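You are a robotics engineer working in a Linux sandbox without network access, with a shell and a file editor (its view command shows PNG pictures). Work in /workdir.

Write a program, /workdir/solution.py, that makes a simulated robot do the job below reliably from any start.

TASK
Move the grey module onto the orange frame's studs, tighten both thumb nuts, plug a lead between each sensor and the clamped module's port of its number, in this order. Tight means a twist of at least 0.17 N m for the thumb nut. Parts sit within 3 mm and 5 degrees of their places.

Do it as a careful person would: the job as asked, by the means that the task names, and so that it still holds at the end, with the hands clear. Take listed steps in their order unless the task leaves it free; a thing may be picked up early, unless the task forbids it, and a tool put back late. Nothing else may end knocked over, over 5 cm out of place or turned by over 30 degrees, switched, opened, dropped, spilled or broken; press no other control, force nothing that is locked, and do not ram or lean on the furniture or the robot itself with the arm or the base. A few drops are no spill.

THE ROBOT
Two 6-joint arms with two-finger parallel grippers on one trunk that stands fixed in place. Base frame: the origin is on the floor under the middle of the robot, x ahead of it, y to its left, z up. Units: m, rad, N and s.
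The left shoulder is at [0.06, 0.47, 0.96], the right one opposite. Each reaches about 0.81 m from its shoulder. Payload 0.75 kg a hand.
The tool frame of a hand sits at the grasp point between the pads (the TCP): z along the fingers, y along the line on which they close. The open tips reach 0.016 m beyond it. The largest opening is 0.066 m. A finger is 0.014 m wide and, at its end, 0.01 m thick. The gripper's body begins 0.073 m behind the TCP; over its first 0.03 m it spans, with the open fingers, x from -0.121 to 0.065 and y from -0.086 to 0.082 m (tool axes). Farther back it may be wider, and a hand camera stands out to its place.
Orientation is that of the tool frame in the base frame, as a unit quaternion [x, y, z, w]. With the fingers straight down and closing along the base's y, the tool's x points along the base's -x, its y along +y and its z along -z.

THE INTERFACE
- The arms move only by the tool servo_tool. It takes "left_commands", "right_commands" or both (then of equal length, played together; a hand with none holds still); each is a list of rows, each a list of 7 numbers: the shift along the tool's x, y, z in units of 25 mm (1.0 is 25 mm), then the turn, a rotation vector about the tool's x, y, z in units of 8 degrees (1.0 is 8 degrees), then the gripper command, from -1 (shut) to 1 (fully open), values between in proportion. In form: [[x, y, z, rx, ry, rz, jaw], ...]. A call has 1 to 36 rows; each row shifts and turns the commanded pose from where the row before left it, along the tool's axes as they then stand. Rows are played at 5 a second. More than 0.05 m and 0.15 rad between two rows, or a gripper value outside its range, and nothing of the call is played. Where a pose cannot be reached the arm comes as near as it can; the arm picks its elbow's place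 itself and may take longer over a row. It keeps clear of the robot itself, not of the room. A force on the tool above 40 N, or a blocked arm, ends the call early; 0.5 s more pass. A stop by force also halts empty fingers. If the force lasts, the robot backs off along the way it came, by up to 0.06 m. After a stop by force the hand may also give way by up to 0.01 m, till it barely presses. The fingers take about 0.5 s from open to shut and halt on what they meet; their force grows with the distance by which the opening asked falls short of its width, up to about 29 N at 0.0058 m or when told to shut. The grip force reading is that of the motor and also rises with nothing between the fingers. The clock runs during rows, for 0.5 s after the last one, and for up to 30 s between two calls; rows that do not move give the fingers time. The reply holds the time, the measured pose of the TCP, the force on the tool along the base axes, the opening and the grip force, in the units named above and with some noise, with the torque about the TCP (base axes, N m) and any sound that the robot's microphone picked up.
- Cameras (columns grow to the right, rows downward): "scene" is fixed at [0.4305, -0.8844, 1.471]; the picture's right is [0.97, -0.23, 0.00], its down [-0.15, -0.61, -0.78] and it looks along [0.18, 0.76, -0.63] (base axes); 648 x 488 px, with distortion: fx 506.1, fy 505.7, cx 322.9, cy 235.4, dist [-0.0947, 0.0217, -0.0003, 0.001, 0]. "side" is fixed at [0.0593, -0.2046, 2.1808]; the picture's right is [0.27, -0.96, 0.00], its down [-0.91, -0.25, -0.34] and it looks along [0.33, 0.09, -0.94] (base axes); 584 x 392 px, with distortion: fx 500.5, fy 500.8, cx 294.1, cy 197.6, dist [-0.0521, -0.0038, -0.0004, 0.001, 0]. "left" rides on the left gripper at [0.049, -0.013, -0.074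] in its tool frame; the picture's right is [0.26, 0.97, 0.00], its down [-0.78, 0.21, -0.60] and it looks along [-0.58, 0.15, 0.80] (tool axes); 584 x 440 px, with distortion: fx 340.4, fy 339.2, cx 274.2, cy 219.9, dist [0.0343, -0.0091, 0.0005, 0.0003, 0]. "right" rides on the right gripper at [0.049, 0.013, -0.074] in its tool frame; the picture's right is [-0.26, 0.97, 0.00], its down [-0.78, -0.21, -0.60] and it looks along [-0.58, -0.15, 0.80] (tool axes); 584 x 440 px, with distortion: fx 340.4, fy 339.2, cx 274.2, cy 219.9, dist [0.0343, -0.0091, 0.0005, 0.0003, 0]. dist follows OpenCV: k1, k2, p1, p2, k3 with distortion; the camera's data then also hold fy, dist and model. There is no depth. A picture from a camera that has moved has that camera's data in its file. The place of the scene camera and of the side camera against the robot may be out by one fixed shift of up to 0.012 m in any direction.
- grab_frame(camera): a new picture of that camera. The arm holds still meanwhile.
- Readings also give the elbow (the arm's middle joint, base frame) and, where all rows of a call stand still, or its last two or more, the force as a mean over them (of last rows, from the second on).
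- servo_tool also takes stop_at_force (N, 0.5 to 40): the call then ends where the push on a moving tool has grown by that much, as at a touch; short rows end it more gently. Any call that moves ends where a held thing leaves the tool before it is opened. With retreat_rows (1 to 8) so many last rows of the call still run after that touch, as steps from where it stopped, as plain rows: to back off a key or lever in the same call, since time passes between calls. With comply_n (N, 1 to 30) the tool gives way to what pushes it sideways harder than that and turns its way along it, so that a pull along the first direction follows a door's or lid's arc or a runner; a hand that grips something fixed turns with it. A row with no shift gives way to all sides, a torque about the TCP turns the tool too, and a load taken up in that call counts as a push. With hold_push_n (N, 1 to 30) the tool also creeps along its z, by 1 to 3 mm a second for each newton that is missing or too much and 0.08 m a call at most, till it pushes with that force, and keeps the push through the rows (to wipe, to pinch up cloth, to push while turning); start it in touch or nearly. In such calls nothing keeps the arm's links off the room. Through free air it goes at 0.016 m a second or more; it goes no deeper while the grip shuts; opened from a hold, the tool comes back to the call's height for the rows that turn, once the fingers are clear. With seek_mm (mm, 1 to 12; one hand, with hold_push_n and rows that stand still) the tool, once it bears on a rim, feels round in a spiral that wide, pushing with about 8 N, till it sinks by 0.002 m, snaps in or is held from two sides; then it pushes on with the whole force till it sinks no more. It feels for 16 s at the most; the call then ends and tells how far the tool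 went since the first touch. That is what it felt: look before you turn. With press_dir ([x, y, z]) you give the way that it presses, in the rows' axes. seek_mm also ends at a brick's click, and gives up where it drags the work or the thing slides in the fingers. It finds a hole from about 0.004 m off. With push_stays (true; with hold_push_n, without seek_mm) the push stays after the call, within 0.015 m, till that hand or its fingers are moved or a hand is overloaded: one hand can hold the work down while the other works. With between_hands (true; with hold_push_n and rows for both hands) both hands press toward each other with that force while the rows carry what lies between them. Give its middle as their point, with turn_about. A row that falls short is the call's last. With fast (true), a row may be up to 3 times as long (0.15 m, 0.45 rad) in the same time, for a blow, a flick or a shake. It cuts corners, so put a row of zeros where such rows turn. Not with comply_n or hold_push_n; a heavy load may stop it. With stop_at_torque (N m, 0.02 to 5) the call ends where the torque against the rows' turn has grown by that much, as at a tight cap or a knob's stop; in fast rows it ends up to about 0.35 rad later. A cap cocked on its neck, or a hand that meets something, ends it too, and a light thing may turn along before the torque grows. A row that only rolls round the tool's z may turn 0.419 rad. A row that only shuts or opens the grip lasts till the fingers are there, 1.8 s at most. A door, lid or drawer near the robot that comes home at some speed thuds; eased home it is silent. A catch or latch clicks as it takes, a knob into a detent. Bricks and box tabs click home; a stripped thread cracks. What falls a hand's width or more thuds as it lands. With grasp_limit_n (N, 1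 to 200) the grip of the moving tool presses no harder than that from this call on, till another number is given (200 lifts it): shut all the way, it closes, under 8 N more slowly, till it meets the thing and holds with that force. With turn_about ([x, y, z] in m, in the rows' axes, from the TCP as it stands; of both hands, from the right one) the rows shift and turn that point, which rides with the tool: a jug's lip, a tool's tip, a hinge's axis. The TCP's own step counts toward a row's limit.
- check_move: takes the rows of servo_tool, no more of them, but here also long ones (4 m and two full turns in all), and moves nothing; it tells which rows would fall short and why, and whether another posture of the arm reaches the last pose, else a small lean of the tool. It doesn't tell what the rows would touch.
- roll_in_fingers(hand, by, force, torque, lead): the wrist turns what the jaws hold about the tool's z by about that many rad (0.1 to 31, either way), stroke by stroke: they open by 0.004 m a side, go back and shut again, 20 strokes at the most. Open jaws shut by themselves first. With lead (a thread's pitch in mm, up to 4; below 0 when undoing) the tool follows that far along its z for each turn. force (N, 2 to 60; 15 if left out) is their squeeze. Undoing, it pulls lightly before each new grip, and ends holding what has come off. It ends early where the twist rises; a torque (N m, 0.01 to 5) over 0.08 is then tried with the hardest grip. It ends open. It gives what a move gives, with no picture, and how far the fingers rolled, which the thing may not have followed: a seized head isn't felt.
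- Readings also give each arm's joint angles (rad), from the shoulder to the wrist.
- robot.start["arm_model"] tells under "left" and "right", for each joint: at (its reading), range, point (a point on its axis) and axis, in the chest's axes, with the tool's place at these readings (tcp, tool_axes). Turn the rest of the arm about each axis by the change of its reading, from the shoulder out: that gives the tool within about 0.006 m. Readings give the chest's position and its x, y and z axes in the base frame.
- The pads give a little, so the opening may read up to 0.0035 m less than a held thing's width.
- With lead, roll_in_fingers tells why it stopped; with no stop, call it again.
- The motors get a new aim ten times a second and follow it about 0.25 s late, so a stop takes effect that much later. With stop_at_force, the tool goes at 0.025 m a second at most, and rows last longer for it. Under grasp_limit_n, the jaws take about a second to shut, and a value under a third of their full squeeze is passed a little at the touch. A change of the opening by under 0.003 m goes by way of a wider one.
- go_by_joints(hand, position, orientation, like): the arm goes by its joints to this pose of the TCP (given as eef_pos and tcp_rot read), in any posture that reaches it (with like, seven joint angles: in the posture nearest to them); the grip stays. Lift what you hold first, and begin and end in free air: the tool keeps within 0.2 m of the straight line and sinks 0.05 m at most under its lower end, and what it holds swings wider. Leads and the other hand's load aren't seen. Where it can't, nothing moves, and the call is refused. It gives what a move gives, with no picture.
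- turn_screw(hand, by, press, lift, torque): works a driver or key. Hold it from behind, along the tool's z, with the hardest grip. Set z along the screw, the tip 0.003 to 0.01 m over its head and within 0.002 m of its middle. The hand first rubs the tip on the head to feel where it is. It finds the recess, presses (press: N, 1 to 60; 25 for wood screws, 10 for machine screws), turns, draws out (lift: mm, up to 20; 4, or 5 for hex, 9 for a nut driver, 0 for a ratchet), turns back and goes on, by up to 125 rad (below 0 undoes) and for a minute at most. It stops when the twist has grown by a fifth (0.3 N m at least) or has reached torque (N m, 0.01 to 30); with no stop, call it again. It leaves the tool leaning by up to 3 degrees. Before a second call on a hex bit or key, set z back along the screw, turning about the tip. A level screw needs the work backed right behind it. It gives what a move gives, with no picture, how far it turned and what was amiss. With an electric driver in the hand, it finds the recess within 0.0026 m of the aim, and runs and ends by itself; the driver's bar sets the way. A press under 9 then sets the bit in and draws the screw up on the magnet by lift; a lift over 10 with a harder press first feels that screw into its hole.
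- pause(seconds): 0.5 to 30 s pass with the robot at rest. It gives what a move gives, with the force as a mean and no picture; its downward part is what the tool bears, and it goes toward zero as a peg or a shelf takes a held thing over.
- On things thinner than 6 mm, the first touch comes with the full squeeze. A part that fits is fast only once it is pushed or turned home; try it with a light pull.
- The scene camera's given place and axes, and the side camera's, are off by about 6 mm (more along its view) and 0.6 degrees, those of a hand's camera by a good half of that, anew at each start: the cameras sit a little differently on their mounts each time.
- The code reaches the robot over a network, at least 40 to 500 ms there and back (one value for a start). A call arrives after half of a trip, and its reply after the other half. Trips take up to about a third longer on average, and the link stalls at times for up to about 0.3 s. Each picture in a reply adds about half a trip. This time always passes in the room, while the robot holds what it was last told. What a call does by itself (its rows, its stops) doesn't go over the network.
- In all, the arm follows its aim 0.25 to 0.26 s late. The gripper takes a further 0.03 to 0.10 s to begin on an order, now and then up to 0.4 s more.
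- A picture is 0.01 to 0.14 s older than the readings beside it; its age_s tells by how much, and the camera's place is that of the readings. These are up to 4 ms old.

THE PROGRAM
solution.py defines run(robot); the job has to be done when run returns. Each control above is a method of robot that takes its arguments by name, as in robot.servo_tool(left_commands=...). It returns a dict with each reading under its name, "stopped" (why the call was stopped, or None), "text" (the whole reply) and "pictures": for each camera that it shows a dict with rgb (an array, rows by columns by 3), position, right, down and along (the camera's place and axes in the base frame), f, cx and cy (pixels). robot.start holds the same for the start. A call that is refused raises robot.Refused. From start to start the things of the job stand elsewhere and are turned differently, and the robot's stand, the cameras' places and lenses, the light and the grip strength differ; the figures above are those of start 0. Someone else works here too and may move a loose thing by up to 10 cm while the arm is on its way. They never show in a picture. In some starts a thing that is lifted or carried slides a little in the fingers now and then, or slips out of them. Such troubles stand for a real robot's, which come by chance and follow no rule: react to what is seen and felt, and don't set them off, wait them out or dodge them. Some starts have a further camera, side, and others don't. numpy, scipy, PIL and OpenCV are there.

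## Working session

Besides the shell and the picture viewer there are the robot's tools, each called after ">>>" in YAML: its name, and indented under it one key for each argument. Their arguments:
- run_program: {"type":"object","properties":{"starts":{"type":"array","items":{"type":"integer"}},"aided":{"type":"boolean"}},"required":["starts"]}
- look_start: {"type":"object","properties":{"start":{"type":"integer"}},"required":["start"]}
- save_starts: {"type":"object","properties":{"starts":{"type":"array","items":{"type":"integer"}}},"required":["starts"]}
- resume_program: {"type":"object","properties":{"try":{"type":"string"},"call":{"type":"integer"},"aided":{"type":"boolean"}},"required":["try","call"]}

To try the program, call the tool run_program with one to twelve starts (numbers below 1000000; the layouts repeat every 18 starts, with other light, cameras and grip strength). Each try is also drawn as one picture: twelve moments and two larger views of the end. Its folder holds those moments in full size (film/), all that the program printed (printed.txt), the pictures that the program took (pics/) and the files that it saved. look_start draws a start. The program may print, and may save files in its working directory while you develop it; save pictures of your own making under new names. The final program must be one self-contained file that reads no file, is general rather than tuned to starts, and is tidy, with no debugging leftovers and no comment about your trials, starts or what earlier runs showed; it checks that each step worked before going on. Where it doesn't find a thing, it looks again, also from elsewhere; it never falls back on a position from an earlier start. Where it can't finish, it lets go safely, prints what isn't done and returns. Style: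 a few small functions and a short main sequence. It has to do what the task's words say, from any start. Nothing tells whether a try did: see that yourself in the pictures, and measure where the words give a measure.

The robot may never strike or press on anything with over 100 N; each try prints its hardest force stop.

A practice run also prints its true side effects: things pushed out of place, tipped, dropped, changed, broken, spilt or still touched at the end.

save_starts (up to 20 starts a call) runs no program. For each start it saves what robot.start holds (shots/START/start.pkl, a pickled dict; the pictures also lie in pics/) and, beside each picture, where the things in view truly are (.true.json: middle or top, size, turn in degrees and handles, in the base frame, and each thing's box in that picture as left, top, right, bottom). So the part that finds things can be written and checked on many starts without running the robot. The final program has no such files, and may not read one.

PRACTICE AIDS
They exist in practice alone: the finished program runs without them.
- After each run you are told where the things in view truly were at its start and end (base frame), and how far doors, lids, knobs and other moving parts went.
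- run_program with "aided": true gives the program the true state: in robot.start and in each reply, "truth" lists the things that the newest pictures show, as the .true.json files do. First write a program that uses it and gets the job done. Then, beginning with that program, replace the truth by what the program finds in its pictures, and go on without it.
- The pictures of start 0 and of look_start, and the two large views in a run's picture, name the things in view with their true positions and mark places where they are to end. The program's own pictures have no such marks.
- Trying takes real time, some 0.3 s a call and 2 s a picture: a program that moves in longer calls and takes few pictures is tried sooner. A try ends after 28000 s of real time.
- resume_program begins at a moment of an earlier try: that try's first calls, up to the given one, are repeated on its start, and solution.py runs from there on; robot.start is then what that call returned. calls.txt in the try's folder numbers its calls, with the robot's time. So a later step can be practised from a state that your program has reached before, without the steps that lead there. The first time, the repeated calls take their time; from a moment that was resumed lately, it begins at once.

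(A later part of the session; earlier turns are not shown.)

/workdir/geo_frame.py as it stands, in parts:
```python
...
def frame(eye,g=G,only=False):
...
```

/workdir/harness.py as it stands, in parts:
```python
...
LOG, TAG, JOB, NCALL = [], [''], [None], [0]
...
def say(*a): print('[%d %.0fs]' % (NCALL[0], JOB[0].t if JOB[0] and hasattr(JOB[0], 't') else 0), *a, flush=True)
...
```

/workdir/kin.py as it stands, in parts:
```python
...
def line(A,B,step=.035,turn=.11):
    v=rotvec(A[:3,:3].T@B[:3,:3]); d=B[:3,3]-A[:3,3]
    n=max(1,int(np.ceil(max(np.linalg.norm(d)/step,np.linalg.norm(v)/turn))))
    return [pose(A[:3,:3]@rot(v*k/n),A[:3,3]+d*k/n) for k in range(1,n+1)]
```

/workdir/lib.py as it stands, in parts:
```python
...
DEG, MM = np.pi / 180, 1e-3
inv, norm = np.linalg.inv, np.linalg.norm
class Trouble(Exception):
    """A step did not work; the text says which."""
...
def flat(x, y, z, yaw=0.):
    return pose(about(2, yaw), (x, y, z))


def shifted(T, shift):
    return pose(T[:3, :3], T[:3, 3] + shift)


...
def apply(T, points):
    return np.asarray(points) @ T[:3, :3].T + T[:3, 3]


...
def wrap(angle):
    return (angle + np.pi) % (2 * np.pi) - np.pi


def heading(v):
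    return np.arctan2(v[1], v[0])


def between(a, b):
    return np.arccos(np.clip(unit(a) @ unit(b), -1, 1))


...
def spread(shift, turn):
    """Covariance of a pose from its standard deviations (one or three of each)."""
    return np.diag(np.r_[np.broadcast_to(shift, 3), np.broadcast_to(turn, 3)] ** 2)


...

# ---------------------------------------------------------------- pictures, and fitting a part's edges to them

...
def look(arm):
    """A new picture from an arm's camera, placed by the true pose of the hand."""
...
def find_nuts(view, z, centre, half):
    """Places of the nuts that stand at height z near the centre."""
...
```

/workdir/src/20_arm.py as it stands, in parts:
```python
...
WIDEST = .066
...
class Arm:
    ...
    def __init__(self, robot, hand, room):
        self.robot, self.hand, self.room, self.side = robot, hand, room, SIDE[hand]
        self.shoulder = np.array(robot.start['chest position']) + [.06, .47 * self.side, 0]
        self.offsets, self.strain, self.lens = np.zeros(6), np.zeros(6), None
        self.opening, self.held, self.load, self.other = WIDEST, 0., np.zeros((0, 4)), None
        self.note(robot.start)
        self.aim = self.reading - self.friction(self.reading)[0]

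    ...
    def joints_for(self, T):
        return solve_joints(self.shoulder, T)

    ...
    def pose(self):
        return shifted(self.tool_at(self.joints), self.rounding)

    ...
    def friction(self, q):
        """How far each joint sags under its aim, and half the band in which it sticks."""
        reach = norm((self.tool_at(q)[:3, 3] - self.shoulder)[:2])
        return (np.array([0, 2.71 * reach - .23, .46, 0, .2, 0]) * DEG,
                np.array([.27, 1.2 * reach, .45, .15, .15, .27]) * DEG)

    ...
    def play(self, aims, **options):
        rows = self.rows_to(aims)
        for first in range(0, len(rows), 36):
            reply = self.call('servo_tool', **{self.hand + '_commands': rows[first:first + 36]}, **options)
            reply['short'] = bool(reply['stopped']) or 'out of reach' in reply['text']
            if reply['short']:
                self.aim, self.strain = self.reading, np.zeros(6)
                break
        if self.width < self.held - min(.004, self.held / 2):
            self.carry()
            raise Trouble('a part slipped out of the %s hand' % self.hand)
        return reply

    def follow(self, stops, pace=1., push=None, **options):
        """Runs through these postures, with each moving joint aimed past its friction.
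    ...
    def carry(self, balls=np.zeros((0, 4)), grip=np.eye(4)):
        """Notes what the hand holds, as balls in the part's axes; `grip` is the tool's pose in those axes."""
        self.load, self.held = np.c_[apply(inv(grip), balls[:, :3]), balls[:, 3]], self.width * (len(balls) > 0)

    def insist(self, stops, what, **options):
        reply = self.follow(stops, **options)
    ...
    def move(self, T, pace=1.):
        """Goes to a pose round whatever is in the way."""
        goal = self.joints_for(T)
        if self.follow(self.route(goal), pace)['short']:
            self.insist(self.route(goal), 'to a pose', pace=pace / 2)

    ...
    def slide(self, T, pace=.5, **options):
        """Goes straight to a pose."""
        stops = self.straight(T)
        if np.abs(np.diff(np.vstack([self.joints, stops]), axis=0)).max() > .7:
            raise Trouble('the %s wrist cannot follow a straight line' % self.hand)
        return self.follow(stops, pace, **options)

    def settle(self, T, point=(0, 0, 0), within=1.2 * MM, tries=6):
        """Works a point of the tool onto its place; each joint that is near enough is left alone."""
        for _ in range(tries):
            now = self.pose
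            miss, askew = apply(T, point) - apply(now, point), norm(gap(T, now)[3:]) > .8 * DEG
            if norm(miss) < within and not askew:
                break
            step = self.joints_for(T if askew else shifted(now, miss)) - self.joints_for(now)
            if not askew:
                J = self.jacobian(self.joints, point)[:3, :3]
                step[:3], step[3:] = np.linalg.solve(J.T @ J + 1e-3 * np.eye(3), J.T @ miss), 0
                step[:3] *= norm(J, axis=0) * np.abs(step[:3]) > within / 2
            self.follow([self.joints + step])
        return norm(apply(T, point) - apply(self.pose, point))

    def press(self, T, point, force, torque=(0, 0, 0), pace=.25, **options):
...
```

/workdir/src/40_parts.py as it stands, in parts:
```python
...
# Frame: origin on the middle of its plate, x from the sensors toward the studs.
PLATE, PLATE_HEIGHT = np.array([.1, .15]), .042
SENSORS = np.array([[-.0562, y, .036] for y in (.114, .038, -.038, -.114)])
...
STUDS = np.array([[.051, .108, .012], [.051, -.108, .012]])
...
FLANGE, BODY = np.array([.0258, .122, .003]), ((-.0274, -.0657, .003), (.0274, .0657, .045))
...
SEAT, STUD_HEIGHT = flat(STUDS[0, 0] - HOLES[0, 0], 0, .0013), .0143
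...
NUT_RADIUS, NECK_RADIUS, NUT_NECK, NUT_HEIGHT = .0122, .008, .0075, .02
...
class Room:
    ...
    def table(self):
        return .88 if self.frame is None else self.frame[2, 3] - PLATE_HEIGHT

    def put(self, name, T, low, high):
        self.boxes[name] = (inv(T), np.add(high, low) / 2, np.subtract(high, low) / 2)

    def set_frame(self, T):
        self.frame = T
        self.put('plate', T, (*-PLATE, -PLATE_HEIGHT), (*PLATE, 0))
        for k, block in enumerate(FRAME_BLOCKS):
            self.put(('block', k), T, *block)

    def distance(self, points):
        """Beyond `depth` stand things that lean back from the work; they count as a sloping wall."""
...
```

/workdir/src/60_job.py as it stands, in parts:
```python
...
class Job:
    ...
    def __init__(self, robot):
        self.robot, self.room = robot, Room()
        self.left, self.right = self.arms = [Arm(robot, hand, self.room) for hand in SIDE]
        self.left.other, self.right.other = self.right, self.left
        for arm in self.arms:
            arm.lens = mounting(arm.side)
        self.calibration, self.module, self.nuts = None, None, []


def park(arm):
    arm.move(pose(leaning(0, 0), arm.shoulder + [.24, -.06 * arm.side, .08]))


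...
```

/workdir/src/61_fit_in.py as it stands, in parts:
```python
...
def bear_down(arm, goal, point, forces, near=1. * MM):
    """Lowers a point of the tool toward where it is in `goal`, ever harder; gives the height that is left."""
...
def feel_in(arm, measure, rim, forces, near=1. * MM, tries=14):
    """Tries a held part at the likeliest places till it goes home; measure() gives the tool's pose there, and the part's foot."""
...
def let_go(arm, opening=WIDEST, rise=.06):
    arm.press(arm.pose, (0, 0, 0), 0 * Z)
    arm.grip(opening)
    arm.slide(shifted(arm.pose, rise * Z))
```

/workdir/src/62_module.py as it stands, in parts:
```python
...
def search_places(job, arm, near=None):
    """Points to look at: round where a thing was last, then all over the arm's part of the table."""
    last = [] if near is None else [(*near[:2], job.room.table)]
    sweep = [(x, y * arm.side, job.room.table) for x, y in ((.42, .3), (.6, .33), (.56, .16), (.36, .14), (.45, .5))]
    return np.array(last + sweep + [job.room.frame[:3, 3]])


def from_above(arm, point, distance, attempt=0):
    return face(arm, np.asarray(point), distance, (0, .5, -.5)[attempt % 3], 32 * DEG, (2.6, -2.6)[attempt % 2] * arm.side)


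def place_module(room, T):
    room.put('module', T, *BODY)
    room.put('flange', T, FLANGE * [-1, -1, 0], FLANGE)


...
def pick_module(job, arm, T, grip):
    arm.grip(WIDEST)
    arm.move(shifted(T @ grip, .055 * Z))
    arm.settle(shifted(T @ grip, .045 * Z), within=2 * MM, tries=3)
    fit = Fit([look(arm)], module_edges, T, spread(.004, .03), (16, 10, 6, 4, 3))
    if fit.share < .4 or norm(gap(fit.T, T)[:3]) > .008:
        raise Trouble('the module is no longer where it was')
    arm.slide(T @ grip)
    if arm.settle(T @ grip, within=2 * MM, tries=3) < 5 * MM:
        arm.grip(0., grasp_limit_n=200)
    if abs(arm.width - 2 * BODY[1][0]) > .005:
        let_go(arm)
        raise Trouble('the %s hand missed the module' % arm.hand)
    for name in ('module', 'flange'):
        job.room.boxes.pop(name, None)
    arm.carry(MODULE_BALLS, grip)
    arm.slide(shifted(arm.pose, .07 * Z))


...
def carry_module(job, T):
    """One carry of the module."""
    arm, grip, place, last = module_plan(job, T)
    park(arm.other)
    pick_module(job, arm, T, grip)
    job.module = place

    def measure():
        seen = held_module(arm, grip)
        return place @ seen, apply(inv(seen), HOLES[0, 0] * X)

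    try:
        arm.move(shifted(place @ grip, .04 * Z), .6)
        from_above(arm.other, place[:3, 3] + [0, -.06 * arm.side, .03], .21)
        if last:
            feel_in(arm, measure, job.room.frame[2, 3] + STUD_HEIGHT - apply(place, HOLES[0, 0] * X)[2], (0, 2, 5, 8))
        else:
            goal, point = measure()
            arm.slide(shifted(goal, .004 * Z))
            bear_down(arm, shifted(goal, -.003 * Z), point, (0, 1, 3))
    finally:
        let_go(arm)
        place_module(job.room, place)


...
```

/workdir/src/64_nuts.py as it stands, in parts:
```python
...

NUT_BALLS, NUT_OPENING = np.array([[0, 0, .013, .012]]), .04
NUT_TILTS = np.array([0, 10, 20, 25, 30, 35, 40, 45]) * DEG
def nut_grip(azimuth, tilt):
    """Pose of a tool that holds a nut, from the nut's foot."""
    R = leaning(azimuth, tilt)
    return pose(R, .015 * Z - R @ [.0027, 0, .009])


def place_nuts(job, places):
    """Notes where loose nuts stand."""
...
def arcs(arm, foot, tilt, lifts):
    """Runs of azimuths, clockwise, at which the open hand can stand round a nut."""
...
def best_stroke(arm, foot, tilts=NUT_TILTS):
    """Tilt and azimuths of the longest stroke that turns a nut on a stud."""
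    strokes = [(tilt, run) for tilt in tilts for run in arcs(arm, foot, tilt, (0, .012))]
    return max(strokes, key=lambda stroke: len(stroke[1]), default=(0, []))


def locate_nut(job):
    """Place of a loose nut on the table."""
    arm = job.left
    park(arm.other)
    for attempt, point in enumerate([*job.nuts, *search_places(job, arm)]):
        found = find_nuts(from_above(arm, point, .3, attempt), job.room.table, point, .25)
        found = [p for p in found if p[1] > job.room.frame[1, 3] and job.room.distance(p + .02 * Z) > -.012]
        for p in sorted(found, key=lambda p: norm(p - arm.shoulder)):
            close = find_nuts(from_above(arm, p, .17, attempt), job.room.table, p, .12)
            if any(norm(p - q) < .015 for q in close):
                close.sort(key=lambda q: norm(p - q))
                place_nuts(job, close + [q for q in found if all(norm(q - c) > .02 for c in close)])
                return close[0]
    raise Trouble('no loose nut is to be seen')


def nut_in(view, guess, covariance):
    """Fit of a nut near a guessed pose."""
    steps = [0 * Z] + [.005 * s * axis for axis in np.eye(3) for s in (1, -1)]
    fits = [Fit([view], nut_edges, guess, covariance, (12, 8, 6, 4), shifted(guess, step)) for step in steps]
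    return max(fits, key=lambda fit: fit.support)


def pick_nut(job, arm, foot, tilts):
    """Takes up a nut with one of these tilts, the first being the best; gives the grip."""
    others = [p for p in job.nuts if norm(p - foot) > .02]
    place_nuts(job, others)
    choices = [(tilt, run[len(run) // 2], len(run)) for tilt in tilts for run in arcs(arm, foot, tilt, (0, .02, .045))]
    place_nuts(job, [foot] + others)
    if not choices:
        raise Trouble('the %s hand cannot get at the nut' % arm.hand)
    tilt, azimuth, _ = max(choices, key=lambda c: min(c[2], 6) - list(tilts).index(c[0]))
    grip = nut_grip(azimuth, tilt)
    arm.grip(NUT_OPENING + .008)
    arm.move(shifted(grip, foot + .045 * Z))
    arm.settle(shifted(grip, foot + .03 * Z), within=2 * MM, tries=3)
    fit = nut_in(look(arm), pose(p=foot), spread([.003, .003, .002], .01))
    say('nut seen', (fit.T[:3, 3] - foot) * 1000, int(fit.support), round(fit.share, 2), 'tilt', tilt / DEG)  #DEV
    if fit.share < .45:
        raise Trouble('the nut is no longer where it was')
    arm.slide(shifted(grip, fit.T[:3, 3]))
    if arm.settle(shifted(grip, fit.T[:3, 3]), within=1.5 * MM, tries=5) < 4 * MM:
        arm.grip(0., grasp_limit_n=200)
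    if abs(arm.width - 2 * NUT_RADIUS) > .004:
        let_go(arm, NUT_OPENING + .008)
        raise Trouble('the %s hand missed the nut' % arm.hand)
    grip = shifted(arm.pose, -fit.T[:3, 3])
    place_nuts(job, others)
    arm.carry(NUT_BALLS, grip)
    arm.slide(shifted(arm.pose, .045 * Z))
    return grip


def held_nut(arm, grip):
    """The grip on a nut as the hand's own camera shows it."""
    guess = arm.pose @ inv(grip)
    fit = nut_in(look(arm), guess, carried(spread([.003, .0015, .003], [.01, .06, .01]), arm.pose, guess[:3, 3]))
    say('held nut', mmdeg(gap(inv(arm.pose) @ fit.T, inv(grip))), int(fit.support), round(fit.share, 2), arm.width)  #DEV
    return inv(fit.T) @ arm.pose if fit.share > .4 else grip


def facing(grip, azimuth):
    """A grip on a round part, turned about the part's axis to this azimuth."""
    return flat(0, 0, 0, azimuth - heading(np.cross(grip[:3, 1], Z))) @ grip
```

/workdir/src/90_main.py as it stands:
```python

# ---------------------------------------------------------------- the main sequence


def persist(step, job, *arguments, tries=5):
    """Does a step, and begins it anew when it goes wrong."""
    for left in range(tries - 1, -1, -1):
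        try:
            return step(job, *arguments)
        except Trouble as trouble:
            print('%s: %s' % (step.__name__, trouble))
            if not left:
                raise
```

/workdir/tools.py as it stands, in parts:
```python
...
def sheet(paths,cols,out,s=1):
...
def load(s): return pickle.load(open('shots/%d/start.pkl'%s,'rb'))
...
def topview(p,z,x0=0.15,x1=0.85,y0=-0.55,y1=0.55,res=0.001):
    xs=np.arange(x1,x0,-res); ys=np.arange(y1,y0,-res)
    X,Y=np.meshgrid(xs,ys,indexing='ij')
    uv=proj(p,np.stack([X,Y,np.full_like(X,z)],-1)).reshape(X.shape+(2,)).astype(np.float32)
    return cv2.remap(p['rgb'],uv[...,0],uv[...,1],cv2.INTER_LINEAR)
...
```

```bash
cd /workdir && sed -n 1,60p runs/025_start5/printed.txt | cut -c1-220; sed -n 135,145p runs/025_start5/calls.txt | cut -c1-600; grep -n "turned\|first" runs/025_start9/printed.txt | cut -c1-120 | head -20;  grep -n "peck\|held nut\| on " runs/025_start{9,10}/printed.txt | cut -c1-150
```

```text
[43 152s] CHECKPOINT survey call 43
[48 164s] module at [345.54 290.33 740.5 ] miss [-99.5 338.4 -41.2  -0.2   0.2  16.4] [array([343., 288., 763.])]
[63 206s] anchor [ 0.1  0.  -0.3  0.1 -0.1 -0.1] 195
[63 206s] held [ 0.1 -0.9 -0.4 -0.1 -0.3 -0. ] 166 0.77
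[73 214s] peck [0. 0.] at [-1.19  0.62] left 0.8
[81 233s] module at [444.84 -47.11 782.65] miss [-0.2  1.   0.9 -0.2  0.1  0.1] [array([440., -49., 805.])]
[86 245s] nut [449.39 291.92 737.17] [array([572., 215., 750.]), array([447., 290., 750.])]
[92 254s] nut seen [ 0.32  0.5  -0.9 ] 48 0.87 tilt 0.0
[97 259s] held nut [-0.2  0.9  0.4  0.   1.9  0. ] 34 0.98 0.0237
[97 259s] tilt 1.9250917305787392 run [ 118.96 -211.04]
[100 270s] held nut [ 0.1  0.   0.   0.   0.9 -0. ] 34 0.97 0.0237
[106 275s] peck [0. 0.] at [-1.36  0.19] left -1.8
[106 275s] on [-1.36  0.19  4.04] [array([572., 215., 750.]), array([451.,  58., 803.])]
[108 286s] first [-0.93  0.25  3.  ] 0.19 [array([572., 215., 750.]), array([451.,  58., 802.])]
[113 298s]    back [-0.33 -1.32  5.83] [-0.33 -1.32  5.83] seen [-0.53  0.29  6.09] 49 [array([572., 215., 750.]), array([451.,  58., 802.])]
[116 311s] turned 660 [ 0.83 -0.13  4.62] T 0.12 0.0237 7.4
[121 324s]    back [-0.6  -1.79  5.86] [0.54 0.37 3.05] seen [-0.39  0.11  5.12] 48 [array([572., 215., 750.]), array([451.,  58., 801.])]
[124 337s] turned 990 [-0.33  0.59  3.32] T 0.17 0.0233 7.3
[130 350s]    back [ 0.75 -0.48  5.96] [ 0.28 -0.21  2.05] seen [-0.44  0.27  4.09] 48 [array([572., 215., 750.]), array([451.,  58., 800.])]
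[133 363s] turned 1320 [ 0.88 -0.06  5.83] T 0.12 0.0235 7.3
[137 375s]    back [-0.11 -0.85  2.14] [-0.11 -0.85  2.14] seen [-0.46  0.19  3.45] 48 [array([572., 215., 750.]), array([451.,  58., 799.])]
[139 384s] turned 1530 [-0.94  2.71  1.06] T 0.11 0.0237 7.3
[142 392s]    back [ 1.39 -1.24  2.35] [ 1.39 -1.24  2.35] seen [-0.52  0.45  2.89] 48 [array([572., 215., 750.]), array([451.,  58., 799.])]
[153 405s] servo_tool {} | stopped in row 3 (left hand): the force on the tool passed its limit at 40 N (the readings are from after the stop); the commanded pose is now the measured one
[159 413s] TURNED 1850 [-1.42  0.86  0.32] T [0.16, 0.1, 0.09, 0.07, 0.11, 0.08, 0.14, 0.07, 0.07, -0.11, 0.09, 0.03, 0.15, 0.15, 0.16, 0.1] 0.0233
[164 425s]    back [10.76 -8.61 21.84] [ 0.46  1.43 -0.15] seen [-0.76  0.17  1.76] 48 [array([572., 215., 750.]), array([451.,  58., 798.])]
[181 445s] TURNED 2170 [-0.29  0.65  1.52] T [0.16, 0.13, 0.07, 0.12, 0.08, 0.08, 0.12, 0.12, 0.09, 0.08, 0.07, 0.08, 0.08, 0.11, 0.12, 0.32] 0.0231
[183 452s] servo_tool {} | stopped in row 24 (left hand): the force on the tool passed its limit at 61 N (the readings are from after the stop); the commanded pose is now the measured one
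[186 458s]    back [-0.83 31.46 10.79] [0.7  0.34 1.46] seen [-0.58  0.48  1.08] 49 [array([572., 215., 750.]), array([451.,  58., 797.])]
[201 477s] servo_tool {} | stopped in row 3 (left hand): the held thing left the tool; the commanded pose is now the measured one
[203 480s] TURNED 2490 [-17.71  -7.99   2.04] T [0.11, 0.14, 0.36, 0.35, 0.25, 0.27, 0.17, 0.22, 0.31, 0.16, 0.34, 0.25, 0.3, -0.06, 0.23, 0.35] 0.0
[210 498s]    back [38.88 16.96 13.88] [31.82 19.76  9.87] seen [-0.3   0.78  1.73] 22 [array([572., 215., 750.]), array([451.,  58., 797.])]
[217 508s] servo_tool {} | stopped in row 4 (left hand): the arm was blocked (hand on something outside); the commanded pose is now the measured one
[220 512s] servo_tool {} | stopped in row 3 (left hand): the force on the tool passed its limit at 40 N (the readings are from after the stop); the commanded pose is now the measured one
[224 518s] servo_tool {} | stopped in row 3 (left hand): the force on the tool passed its limit at 56 N (the readings are from after the stop); the commanded pose is now the measured one
[226 522s] servo_tool {} | stopped in row 3 (left hand): the force on the tool passed its limit at 40 N (the readings are from after the stop); the commanded pose is now the measured one
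[227 524s] TURNED 2810 [11.19  1.55 13.33] T [0.12, 0.12, 0.11, 0.08, 0.09, -0.07, 0.19, 0.27, -0.12, 0.15, 0.35, 0.4, 0.02, 0.17, -0.09, 0.09] 0.0003
[232 536s]    back [-7.09 -5.14  4.15] [-0.26 -0.76  1.86] seen [-0.42  0.31  1.15] 47 [array([572., 215., 750.]), array([451.,  58., 797.])]
[235 540s] TURNED 2850 [-1.47  0.1  -0.04] T [0.26, 0.38] 0.0236
[239 543s]    back [-1.49 -0.94  2.65] [0.26 0.37 1.65] seen [-0.39  0.5   1.26] 47 [array([572., 215., 750.]), array([451.,  58., 797.])]
[245 556s] cpu 35
135 372.6 s servo_tool
136 375.4 s servo_tool
137 375.4 s grab_frame
138 377.6 s servo_tool
139 384.2 s servo_tool
140 385.6 s servo_tool
141 392.0 s servo_tool
142 392.1 s grab_frame
143 393.3 s servo_tool
144 394.5 s servo_tool
145 395.6 s servo_tool
14:[104 330s] first [-0.33 -0.14  5.22] 0.18 [array([601., 108., 803.]), array([640., 264., 750.])]
16:[111 351s] turned 170 [-0.8   0.03  5.64] T 0.22 0.0239 8.6
18:[116 369s] turned 255 [-0.58 -0.4   5.88] T 0.16 0.0236 9.3
20:[122 389s] turned 340 [-0.66  1.51  2.3 ] T 0.2 0.0232 8.9
22:[130 415s] turned 425 [-1.15  5.63 -3.31] T 0.2 0.0243 7.2
24:[136 434s] turned 510 [-0.56  0.22  4.36] T 0.2 0.0234 8.6
26:[141 453s] turned 595 [-0.53 -0.72  4.29] T 0.19 0.0234 9.6
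28:[147 473s] turned 680 [-0.53 -1.37  4.54] T 0.12 0.0236 10.0
30:[152 492s] turned 765 [-0.7   0.44  4.06] T 0.18 0.0236 8.4
32:[157 510s] turned 850 [-0.4  -1.62  4.87] T 0.18 0.0238 9.3
34:[163 529s] turned 935 [-0.47 -0.8   2.62] T 0.18 0.0234 8.3
36:[169 549s] turned 1020 [-0.6  -0.76  3.44] T 0.16 0.0234 5.6
38:[174 567s] turned 1105 [-0.59 -0.08  3.46] T 0.21 0.0233 8.3
40:[180 587s] turned 1190 [-0.47 -1.41  2.59] T 0.16 0.0237 6.9
42:[185 605s] turned 1275 [-0.53 -0.38  2.87] T 0.14 0.0238 5.7
44:[190 623s] turned 1360 [-0.69 -0.2   1.66] T 0.23 0.0243 9.1
46:[195 642s] turned 1445 [-0.65 -1.36  3.41] T 0.14 0.0234 8.4
48:[200 660s] turned 1530 [-0.83 -0.72  1.2 ] T 0.18 0.0238 5.2
runs/025_start9/printed.txt:5:[68 245s] peck [0. 0.] at [-0.13  0.96] left 0.6
runs/025_start9/printed.txt:9:[94 307s] held nut [-0.4 -0.3 -1.1  0.1  1.5 -0.1] 40 0.95 0.0236
runs/025_start9/printed.txt:11:[96 314s] held nut [ 0. -0. -0.  0.  0. -0.] 40 0.96 0.0236
runs/025_start9/printed.txt:12:[103 323s] peck [0. 0.] at [0.46 1.12] left 0.2
runs/025_start9/printed.txt:13:[103 323s] on [0.46 1.12 6.  ] [array([601., 108., 803.]), array([640., 264., 750.])]
runs/025_start10/printed.txt:5:[77 225s] peck [0. 0.] at [-0.74  0.55] left 0.6
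runs/025_start10/printed.txt:9:[101 271s] held nut [-0.1  0.3  0.5  0.   1.5  0. ] 28 0.89 0.0236
runs/025_start10/printed.txt:11:[104 284s] held nut [ 0.1  0.1  0.2  0.   0.7 -0. ] 30 0.96 0.0236
runs/025_start10/printed.txt:12:[111 290s] peck [0. 0.] at [-1.18  1.17] left -1.1
runs/025_start10/printed.txt:13:[111 290s] on [-1.18  1.17  4.67] [array([603., 240., 750.]), array([501., 108., 803.])]
runs/025_start10/printed.txt:32:[252 567s] servo_tool {} | stopped in row 3 (left hand): the force on the tool passed its limit at 40 N (the readings 
runs/025_start10/printed.txt:35:[264 589s] servo_tool {} | stopped in row 3 (left hand): the force on the tool passed its limit at 40 N (the readings 
runs/025_start10/printed.txt:36:[270 596s] servo_tool {} | stopped in row 2 (left hand): the force on the tool passed its limit at 44 N (the readings 
runs/025_start10/printed.txt:37:[276 605s] servo_tool {} | stopped in row 3 (left hand): the force on the tool passed its limit at 40 N (the readings 
```

View /workdir/runs/025_start5/film.png

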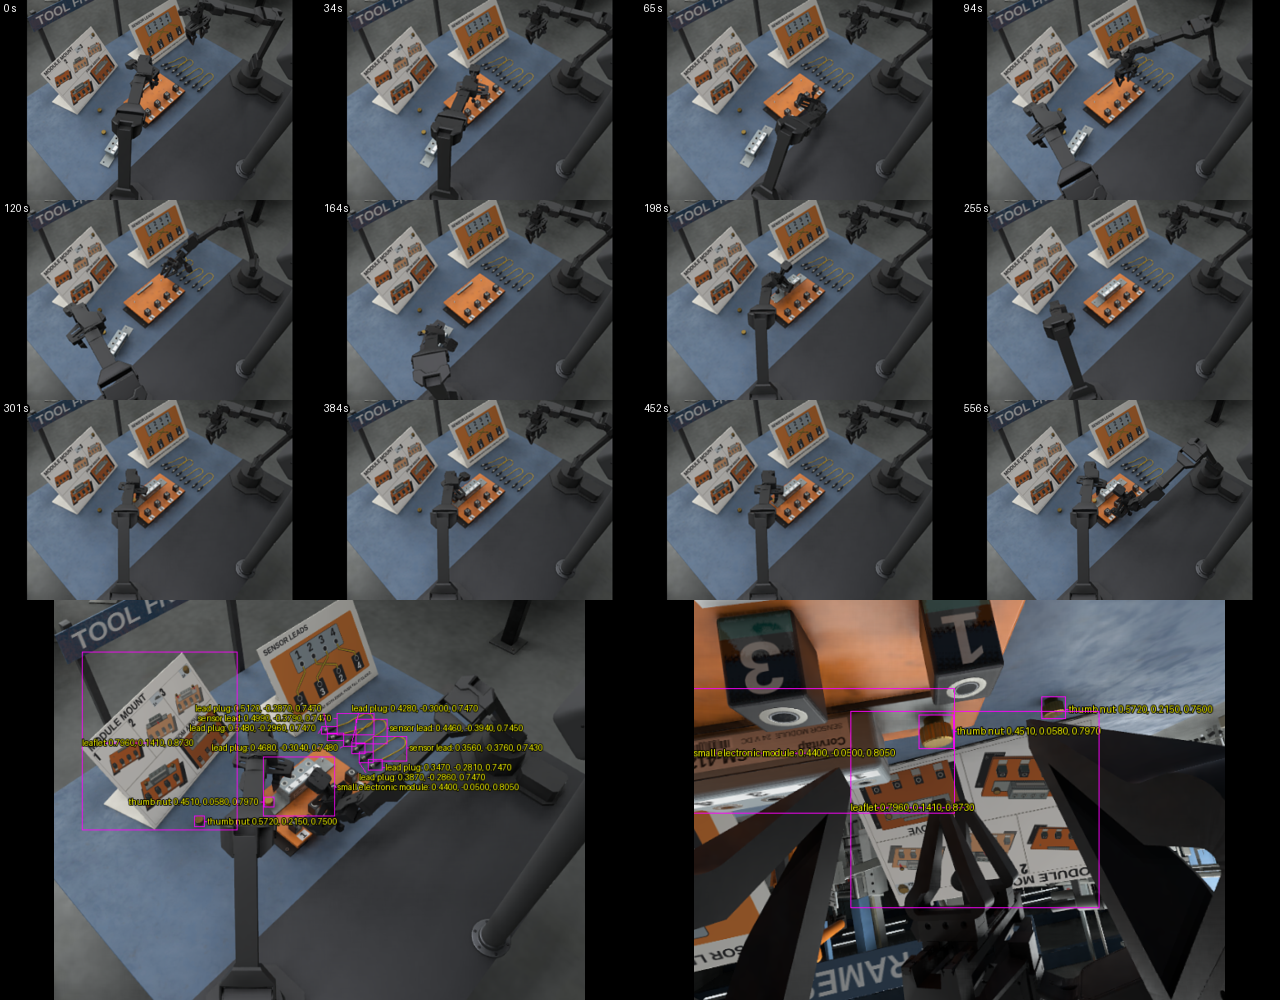

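```bash
cd /workdir; sed -n 19,24p runs/025_start9/printed.txt | cut -c1-200
cat > t15.py <<'E'
from tools import *
ims=[]
for s in (5,4,9,8):
    st=load(s); p=st['pictures']['scene']
    im=topview(p,.74,0.0,.9,-.6,.6,.002)[...,::-1].copy()
    for x in (.1,.2,.3): cv2.line(im,(0,int((.9-x)/.002)),(40,int((.9-x)/.002)),(0,255,255),1); cv2.putText(im,str(x),(42,int((.9-x)/.002)+4),0,.4,(0,255,255))
    ims.append(im)
sheet(ims,2,'v/a.png')
E
python3 t15.py
```

```text
[120 379s]    back [-0.51  0.54  5.51] [1.   0.41 5.95] seen [0.26 0.79 5.57] 57 [array([601., 108., 802.]), array([640., 264., 750.])]
[122 389s] turned 340 [-0.66  1.51  2.3 ] T 0.2 0.0232 8.9
[128 401s]    back [-1.88 -6.09 10.02] [ 1.48 -2.97  9.46] seen [-0.2   0.89  5.81] 47 [array([601., 108., 802.]), array([640., 264., 750.])]
[130 415s] turned 425 [-1.15  5.63 -3.31] T 0.2 0.0243 7.2
[134 424s]    back [-0.94  2.1   5.91] [0.88 0.89 5.09] seen [0.41 0.65 5.06] 58 [array([601., 108., 802.]), array([640., 264., 750.])]
[136 434s] turned 510 [-0.56  0.22  4.36] T 0.2 0.0234 8.6
```

View /workdir/v/a.png

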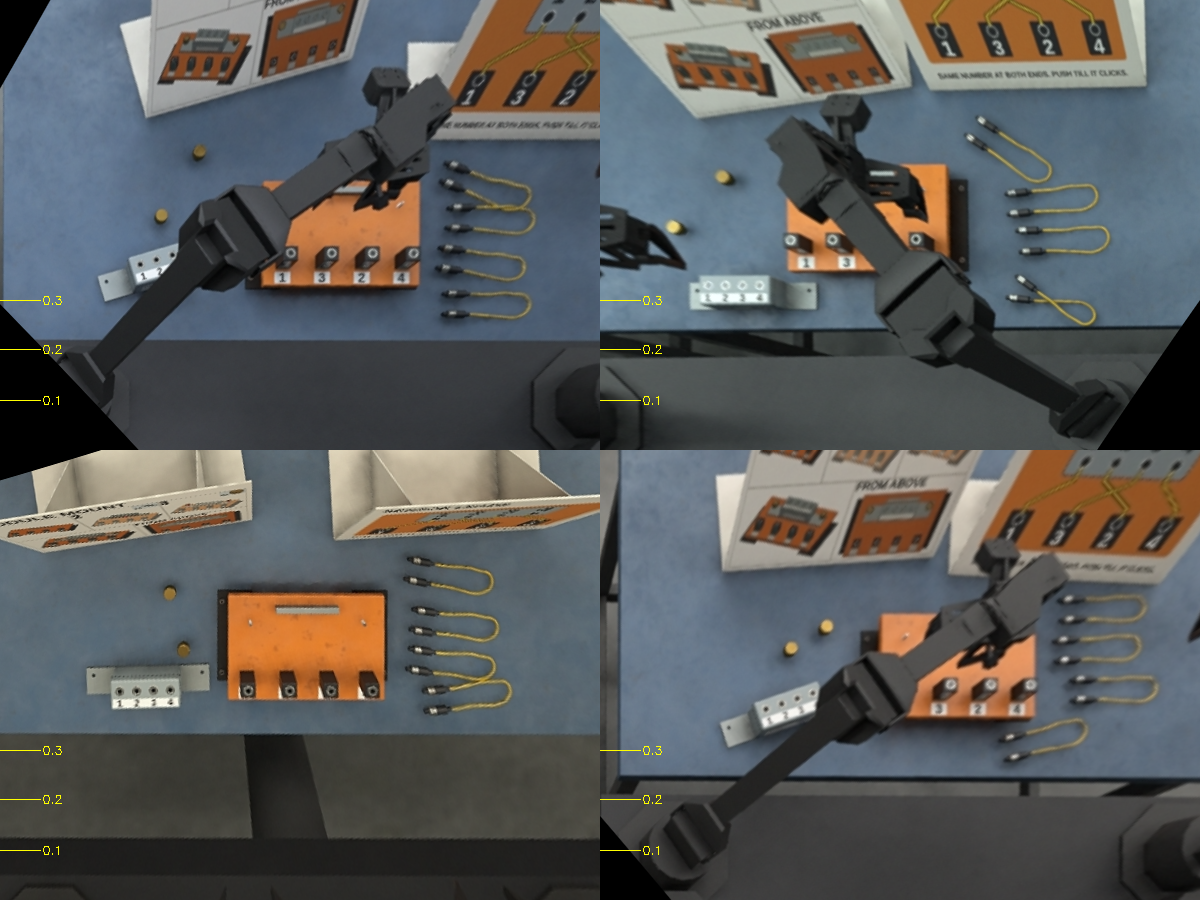

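```bash
cd /workdir && python3 - <<'E'
import re
def sub(f,a,b,n=1):
    s=open(f).read(); assert s.count(a)>=1,(f,a); open(f,'w').write(s.replace(a,b) if n==0 else s.replace(a,b,n))
sub('src/20_arm.py',"self.aim, self.strain = self.reading, np.zeros(6)","self.aim, self.strain = self.reading - self.friction(self.reading)[0], np.zeros(6)")
sub('src/20_arm.py',"        self.opening, self.held, self.load, self.other = WIDEST, 0., np.zeros((0, 4)), None\n","        self.opening, self.held, self.load, self.taken_at, self.other = WIDEST, 0., np.zeros((0, 4)), None, None\n")
sub('src/20_arm.py',"self.width * (len(balls) > 0)\n","self.width * (len(balls) > 0)\n        self.taken_at = self.pose\n")
sub('src/20_arm.py',"        return norm(apply(T, point) - apply(self.pose, point))\n","        if norm(apply(T, point) - apply(self.pose, point)) > within * 1.5: say('UNSETTLED', self.hand, (apply(T, point) - apply(self.pose, point)) * 1000, within, tries)  #DEV\n        return norm(apply(T, point) - apply(self.pose, point))\n")
sub('src/40_parts.py',"        self.put('plate', T, (*-PLATE, -PLATE_HEIGHT), (*PLATE, 0))\n","        self.put('plate', T, (*-PLATE, -PLATE_HEIGHT), (*PLATE, 0))\n        self.put('feet', T, (*-FEET, -PLATE_HEIGHT), (*FEET, .004 - PLATE_HEIGHT))\n")
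sub('src/40_parts.py',"PLATE, PLATE_HEIGHT = np.array([.1, .15]), .042","PLATE, FEET, PLATE_HEIGHT = np.array([.1, .15]), np.array([.09, .175]), .042")
s=open('src/61_fit_in.py').read()
s+='''

def put_down(arm, T, opening=WIDEST):
    """Sets a held part down where the tool comes to pose T."""
    arm.move(shifted(T, .03 * Z), .6)
    arm.slide(shifted(T, .004 * Z))
    bear_down(arm, shifted(T, -.003 * Z), np.zeros(3), (0, 1, 3))
    let_go(arm, opening)
'''
open('src/61_fit_in.py','w').write(s)
sub('src/62_module.py',"""            goal, point = measure()
            arm.slide(shifted(goal, .004 * Z))
            bear_down(arm, shifted(goal, -.003 * Z), point, (0, 1, 3))
    finally:
        let_go(arm)
        place_module(job.room, place)
""","""            let_go(arm)
        else:
            put_down(arm, measure()[0])
    finally:
        place_module(job.room, place)
""")
sub('src/62_module.py',"""(0, 2, 5, 8))
            let_go""","""(0, 2, 5, 8))
            let_go""")
s=open('src/64_nuts.py').read()
a=s.index('def locate_nut'); b=s.index('def nut_in')
s=s[:a]+'''def middle_spot(job):
    """A place on the table that both arms reach."""
    return np.array([job.room.frame[0, 3] - PLATE[0] - .04, 0, job.room.table])


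def locate_nut(job, taker):
    """Place of a loose nut on the table."""
    points = [*job.nuts, *search_places(job, job.left), middle_spot(job), *search_places(job, job.right)]
    for attempt, point in enumerate(points):
        arm = taker if point[1] * taker.side > -.08 else taker.other
        park(arm.other)
        found = find_nuts(from_above(arm, point, .3, attempt), job.room.table, point, .25)
        found = [p for p in found if job.room.distance(p + .02 * Z) > -.012]
        for p in sorted(found, key=lambda p: norm(p - taker.shoulder)):
            close = find_nuts(from_above(arm, p, .17, attempt), job.room.table, p, .12)
            if any(norm(p - q) < .015 for q in close):
                close.sort(key=lambda q: norm(p - q))
                place_nuts(job, close + [q for q in found if all(norm(q - c) > .02 for c in close)])
                return close[0]
    raise Trouble('no loose nut is to be seen')


'''+s[b:]
a=s.index('def pick_nut'); b=s.index("    arm.grip(NUT_OPENING + .008)")
s=s[:a]+'''def nut_approach(job, arm, foot, tilts):
    """A grip on a nut with one of these tilts, the first being the best; or None."""
    nuts = job.nuts
    place_nuts(job, [p for p in nuts if norm(p - foot) > .02])
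    choices = [(min(len(run), 6) - k, nut_grip(run[len(run) // 2], tilt))
               for k, tilt in enumerate(tilts) for run in arcs(arm, foot, tilt, (0, .02, .045))]
    place_nuts(job, nuts)
    return max(choices, key=lambda choice: choice[0])[1] if choices else None


def pick_nut(job, arm, foot, grip):
    """Takes up a nut; gives the grip as it came out."""
    if grip is None:
        raise Trouble('the %s hand cannot get at the nut' % arm.hand)
    park(arm.other)
'''+s[b:]
s=s.replace(", 'tilt', tilt / DEG)  #DEV",", 'tilt', round(between(grip[:3, 2], -Z) / DEG))  #DEV")
s=s.replace("""    place_nuts(job, others)
    arm.carry(NUT_BALLS, grip)
    arm.slide(shifted(arm.pose, .045 * Z))
    return grip
""","""    arm.carry(NUT_BALLS, grip)
    job.nuts = [foot] + [p for p in job.nuts if norm(p - foot) > .02]
    job.room.boxes.pop(('nut', 0), None)
    arm.slide(shifted(arm.pose, .03 * Z))
    grip = held_nut(arm, grip)
    place_nuts(job, job.nuts[1:])
    return grip
""")
s=s.replace("""def facing(grip, azimuth):
    \"\"\"A grip on a round part, turned about the part's axis to this azimuth.\"\"\"
    return flat(0, 0, 0, azimuth - heading(np.cross(grip[:3, 1], Z))) @ grip
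""",'''def azimuth_of(T):
    return heading(np.cross(T[:3, 1], Z))


def facing(grip, azimuth):
    """A grip on a round part, turned about the part's axis to this azimuth."""
    return flat(0, 0, 0, azimuth - azimuth_of(grip)) @ grip


def pass_nut(job, arm, foot):
    """Carries a nut to where the other arm can take it."""
    spot = middle_spot(job)
    tilts = [tilt for tilt in NUT_TILTS if len(best_stroke(arm, spot, [tilt])[1]) > 3]
    grip = pick_nut(job, arm, foot, nut_approach(job, arm, foot, tilts))
    run = best_stroke(arm, spot, [between(grip[:3, 2], -Z)])[1]
    if not len(run):
        raise Trouble('the %s hand cannot pass the nut on' % arm.hand)
    job.nuts = [spot] + job.nuts
    put_down(arm, shifted(facing(grip, run[len(run) // 2]), spot), NUT_OPENING)
    place_nuts(job, job.nuts)


def swing(arm, grip, foot, to, push=None, **options):
    """Turns the hand round a nut to an azimuth; gives the angle turned clockwise, and whether it was stopped."""
    def azimuth():
        ahead = heading(foot - arm.shoulder)
        return ahead + wrap(azimuth_of(arm.pose) - ahead)

    start = azimuth()
    stops = [arm.joints_for(shifted(facing(grip, a), foot)) for a in np.linspace(start, to, 2 + int(abs(to - start) / .13))]
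    reply = arm.follow(stops[1:], 1.6, None if push is None else (inv(grip)[:3, 3], -push * Z, 0 * Z), **options)
    if push is not None: say('   swing', round((start - azimuth()) / DEG), (apply(arm.pose, inv(grip)[:3, 3]) - foot) * 1000, reply[arm.hand + '_wrist_torque'][2], arm.width, [(t['centre'][2], t['yaw']) for t in JOB[0].truth or [] if 'nut' in t['name'] and norm(t['centre'] - foot) < .03])  #DEV
    return start - azimuth(), reply['short']


def stud_foot(job, arm):
    """Where a tight nut stands on the stud of this arm's side."""
    return apply(job.room.frame, STUDS[job.arms.index(arm)] * [1, 1, 0] + (SEAT[2, 3] + FLANGE[2]) * Z)


def nut_height(view, foot):
    """How high a nut stands on its stud, or None if there is none."""
    fit = nut_in(view, pose(p=foot + THREAD / 2 * Z), spread([.0015, .0015, .003], .01))
    off = fit.T[:3, 3] - foot
    say('   on stud', off * 1000, int(fit.support), round(fit.share, 2))  #DEV
    return off[2] if fit.share > .55 and fit.support > 20 and norm(off[:2]) < .004 else None


def start_nut(job, arm):
    """Sets a loose nut on this arm's stud and gives it its first turn."""
    foot = stud_foot(job, arm)
    lengths = {tilt: len(best_stroke(arm, foot, [tilt])[1]) for tilt in NUT_TILTS}
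    tilts = sorted((tilt for tilt in NUT_TILTS if lengths[tilt] > 6), key=lengths.get, reverse=True)
    place = locate_nut(job, arm)
    if nut_approach(job, arm, place, tilts) is None:
        pass_nut(job, arm.other, place)
        place = locate_nut(job, arm)
    grips = [pick_nut(job, arm, place, nut_approach(job, arm, place, tilts))]
    run = best_stroke(arm, foot, [between(grips[0][:3, 2], -Z)])[1]
    if len(run) < 4:
        raise Trouble('the nut sits askew in the %s hand' % arm.hand)

    def measure():
        grips.append(facing(held_nut(arm, grips[-1]), run[0]))
        return shifted(grips[-1], foot + THREAD * Z), inv(grips[-1])[:3, 3]

    arm.move(shifted(facing(grips[0], run[0]), foot + .035 * Z), .6)
    feel_in(arm, measure, STUD_HEIGHT - SEAT[2, 3] - FLANGE[2] - THREAD, (0, 2, 4), .5 * MM)
    arm.carry()
    swing(arm, grips[-1], foot + THREAD * Z, run[:19][-1], push=2)
    let_go(arm, NUT_OPENING, .03)


def tighten_nut(job, arm):
    """Turns a nut down stroke by stroke; it is tight when a new stroke meets the twist at once."""
    foot, idle = stud_foot(job, arm), 0
    tilt, run = best_stroke(arm, foot)
    grip, height, lowest = nut_grip(0, tilt), THREAD, np.inf
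    arm.grip(NUT_OPENING)
    arm.move(shifted(facing(grip, run[0]), foot + .025 * Z))
    arm.slide(shifted(facing(grip, run[0]), foot + height * Z))
    while idle < 5 * np.pi:
        seen = nut_height(look(arm), foot)
        if seen is None:
            raise Trouble('no nut stands on the %s stud' % arm.hand)
        height = np.clip((height + seen) / 2, 0, THREAD)
        at = foot + height * Z
        if arm.settle(shifted(facing(grip, run[0]), at), inv(grip)[:3, 3], 2.5 * MM) > 4 * MM:
            raise Trouble('the %s hand does not get round the nut' % arm.hand)
        arm.grip(0., grasp_limit_n=200)
        turned, stopped = swing(arm, grip, at, run[-1], push=0, stop_at_torque=TWIST)
        if stopped and turned < 35 * DEG and seen < THREAD / 2 and abs(arm.width - 2 * NUT_RADIUS) < .004:
            swing(arm, grip, at, max(run[0] - turned - 35 * DEG, run[-1]), push=0)
            return let_go(arm, NUT_OPENING)
        arm.grip(NUT_OPENING)
        swing(arm, grip, at, run[0])
        idle, lowest = (0, seen) if seen < lowest - .5 * MM else (idle + max(turned, 1), lowest)
    raise Trouble('the %s nut does not run down' % arm.hand)


def fit_nut(job, arm):
    foot = stud_foot(job, arm)
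    if arm in job.started and nut_height(from_above(arm, foot, .17), foot) is None:
        job.started.remove(arm)
    if arm not in job.started:
        job.started.append(arm)
        start_nut(job, arm)
    tighten_nut(job, arm)
    job.room.put(('stud', arm.hand), pose(p=foot), (-.011, -.011, 0), (.011, .011, NUT_HEIGHT))
''')
s=s.replace("NUT_BALLS, NUT_OPENING = np.array([[0, 0, .013, .012]]), .04","NUT_BALLS, NUT_OPENING, THREAD, TWIST = np.array([[0, 0, .013, .012]]), .04, .006, .17")
open('src/64_nuts.py','w').write(s)
sub('src/60_job.py',"self.calibration, self.module, self.nuts = None, None, []","self.calibration, self.module, self.nuts, self.started = None, None, [], []")
open('src/90_main.py','w').write('''

# ---------------------------------------------------------------- the main sequence


def free_hands(job):
    """Puts back whatever the hands hold, and takes them out of the work."""
    for arm in job.arms:
        try:
            if arm.held:
                put_down(arm, arm.taken_at, arm.width + .02)
            else:
                let_go(arm, max(arm.opening, arm.width + .012), .05)
        except Trouble as trouble:
            print('letting go: %s' % trouble)


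def persist(step, job, *arguments, tries=5):
    """Does a step, and begins it anew when it goes wrong."""
    for left in range(tries - 1, -1, -1):
        try:
            return step(job, *arguments)
        except Trouble as trouble:
            print('%s: %s' % (step.__name__, trouble))
            free_hands(job)
            if not left:
                raise
''')
E
sed -i "s/job.started/job.studs_tried/g" src/64_nuts.py; sed -i "s/self.started/self.studs_tried/" src/60_job.py
sed -i "s/if arm in job.studs_tried and/if arm.hand in job.studs_tried and/; s/job.studs_tried.remove(arm)/job.studs_tried.remove(arm.hand)/; s/if arm not in job.studs_tried/if arm.hand not in job.studs_tried/; s/job.studs_tried.append(arm)/job.studs_tried.append(arm.hand)/" src/64_nuts.py
grep -n "def carry_module" -A24 src/62_module.py; grep -n "def pick_nut" -A28 src/64_nuts.py; python3 -c "
import json,glob; print(json.load(open(glob.glob('shots/4/pics/*.true.json')[0]))['things'][1])"
```

```text
122:def carry_module(job, T):
123-    """One carry of the module."""
124-    arm, grip, place, last = module_plan(job, T)
125-    park(arm.other)
126-    pick_module(job, arm, T, grip)
127-    job.module = place
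128-
129-    def measure():
130-        seen = held_module(arm, grip)
131-        return place @ seen, apply(inv(seen), HOLES[0, 0] * X)
132-
133-    try:
134-        arm.move(shifted(place @ grip, .04 * Z), .6)
135-        from_above(arm.other, place[:3, 3] + [0, -.06 * arm.side, .03], .21)
136-        if last:
137-            feel_in(arm, measure, job.room.frame[2, 3] + STUD_HEIGHT - apply(place, HOLES[0, 0] * X)[2], (0, 2, 5, 8))
138-        else:
139-            let_go(arm)
140-        else:
141-            put_down(arm, measure()[0])
142-    finally:
143-        place_module(job.room, place)
144-
145-
146-def mount_module(job):
63:def pick_nut(job, arm, foot, tilts):
64-    """Takes up a nut with one of these tilts, the first being the best; gives the grip."""
65-    others = [p for p in job.nuts if norm(p - foot) > .02]
66-    place_nuts(job, others)
67-    choices = [(tilt, run[len(run) // 2], len(run)) for tilt in tilts for run in arcs(arm, foot, tilt, (0, .02, .045))]
68-    place_nuts(job, [foot] + others)
69-    if not choices:
70-        raise Trouble('the %s hand cannot get at the nut' % arm.hand)
71-    tilt, azimuth, _ = max(choices, key=lambda c: min(c[2], 6) - list(tilts).index(c[0]))
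72-    grip = nut_grip(azimuth, tilt)
73-    arm.grip(NUT_OPENING + .008)
74-    arm.move(shifted(grip, foot + .045 * Z))
75-    arm.settle(shifted(grip, foot + .03 * Z), within=2 * MM, tries=3)
76-    fit = nut_in(look(arm), pose(p=foot), spread([.003, .003, .002], .01))
77-    say('nut seen', (fit.T[:3, 3] - foot) * 1000, int(fit.support), round(fit.share, 2), 'tilt', tilt / DEG)  #DEV
78-    if fit.share < .45:
79-        raise Trouble('the nut is no longer where it was')
80-    arm.slide(shifted(grip, fit.T[:3, 3]))
81-    if arm.settle(shifted(grip, fit.T[:3, 3]), within=1.5 * MM, tries=5) < 4 * MM:
82-        arm.grip(0., grasp_limit_n=200)
83-    if abs(arm.width - 2 * NUT_RADIUS) > .004:
84-        let_go(arm, NUT_OPENING + .008)
85-        raise Trouble('the %s hand missed the nut' % arm.hand)
86-    grip = shifted(arm.pose, -fit.T[:3, 3])
87-    place_nuts(job, others)
88-    arm.carry(NUT_BALLS, grip)
89-    arm.slide(shifted(arm.pose, .045 * Z))
90-    return grip
91-
{'name': 'thumb nut', 'centre': [0.444, 0.385, 0.75], 'size': [0.024, 0.024, 0.02], 'yaw': -88.0, 'tilt': 0, 'foot_top_z': [0.74, 0.76], 'box': [411, 145, 419, 153]}Traceback (most recent call last):
  File "<stdin>", line 33, in <module>
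  File "<stdin>", line 3, in sub
AssertionError: ('src/62_module.py', '(0, 2, 5, 8))\n            let_go')
```

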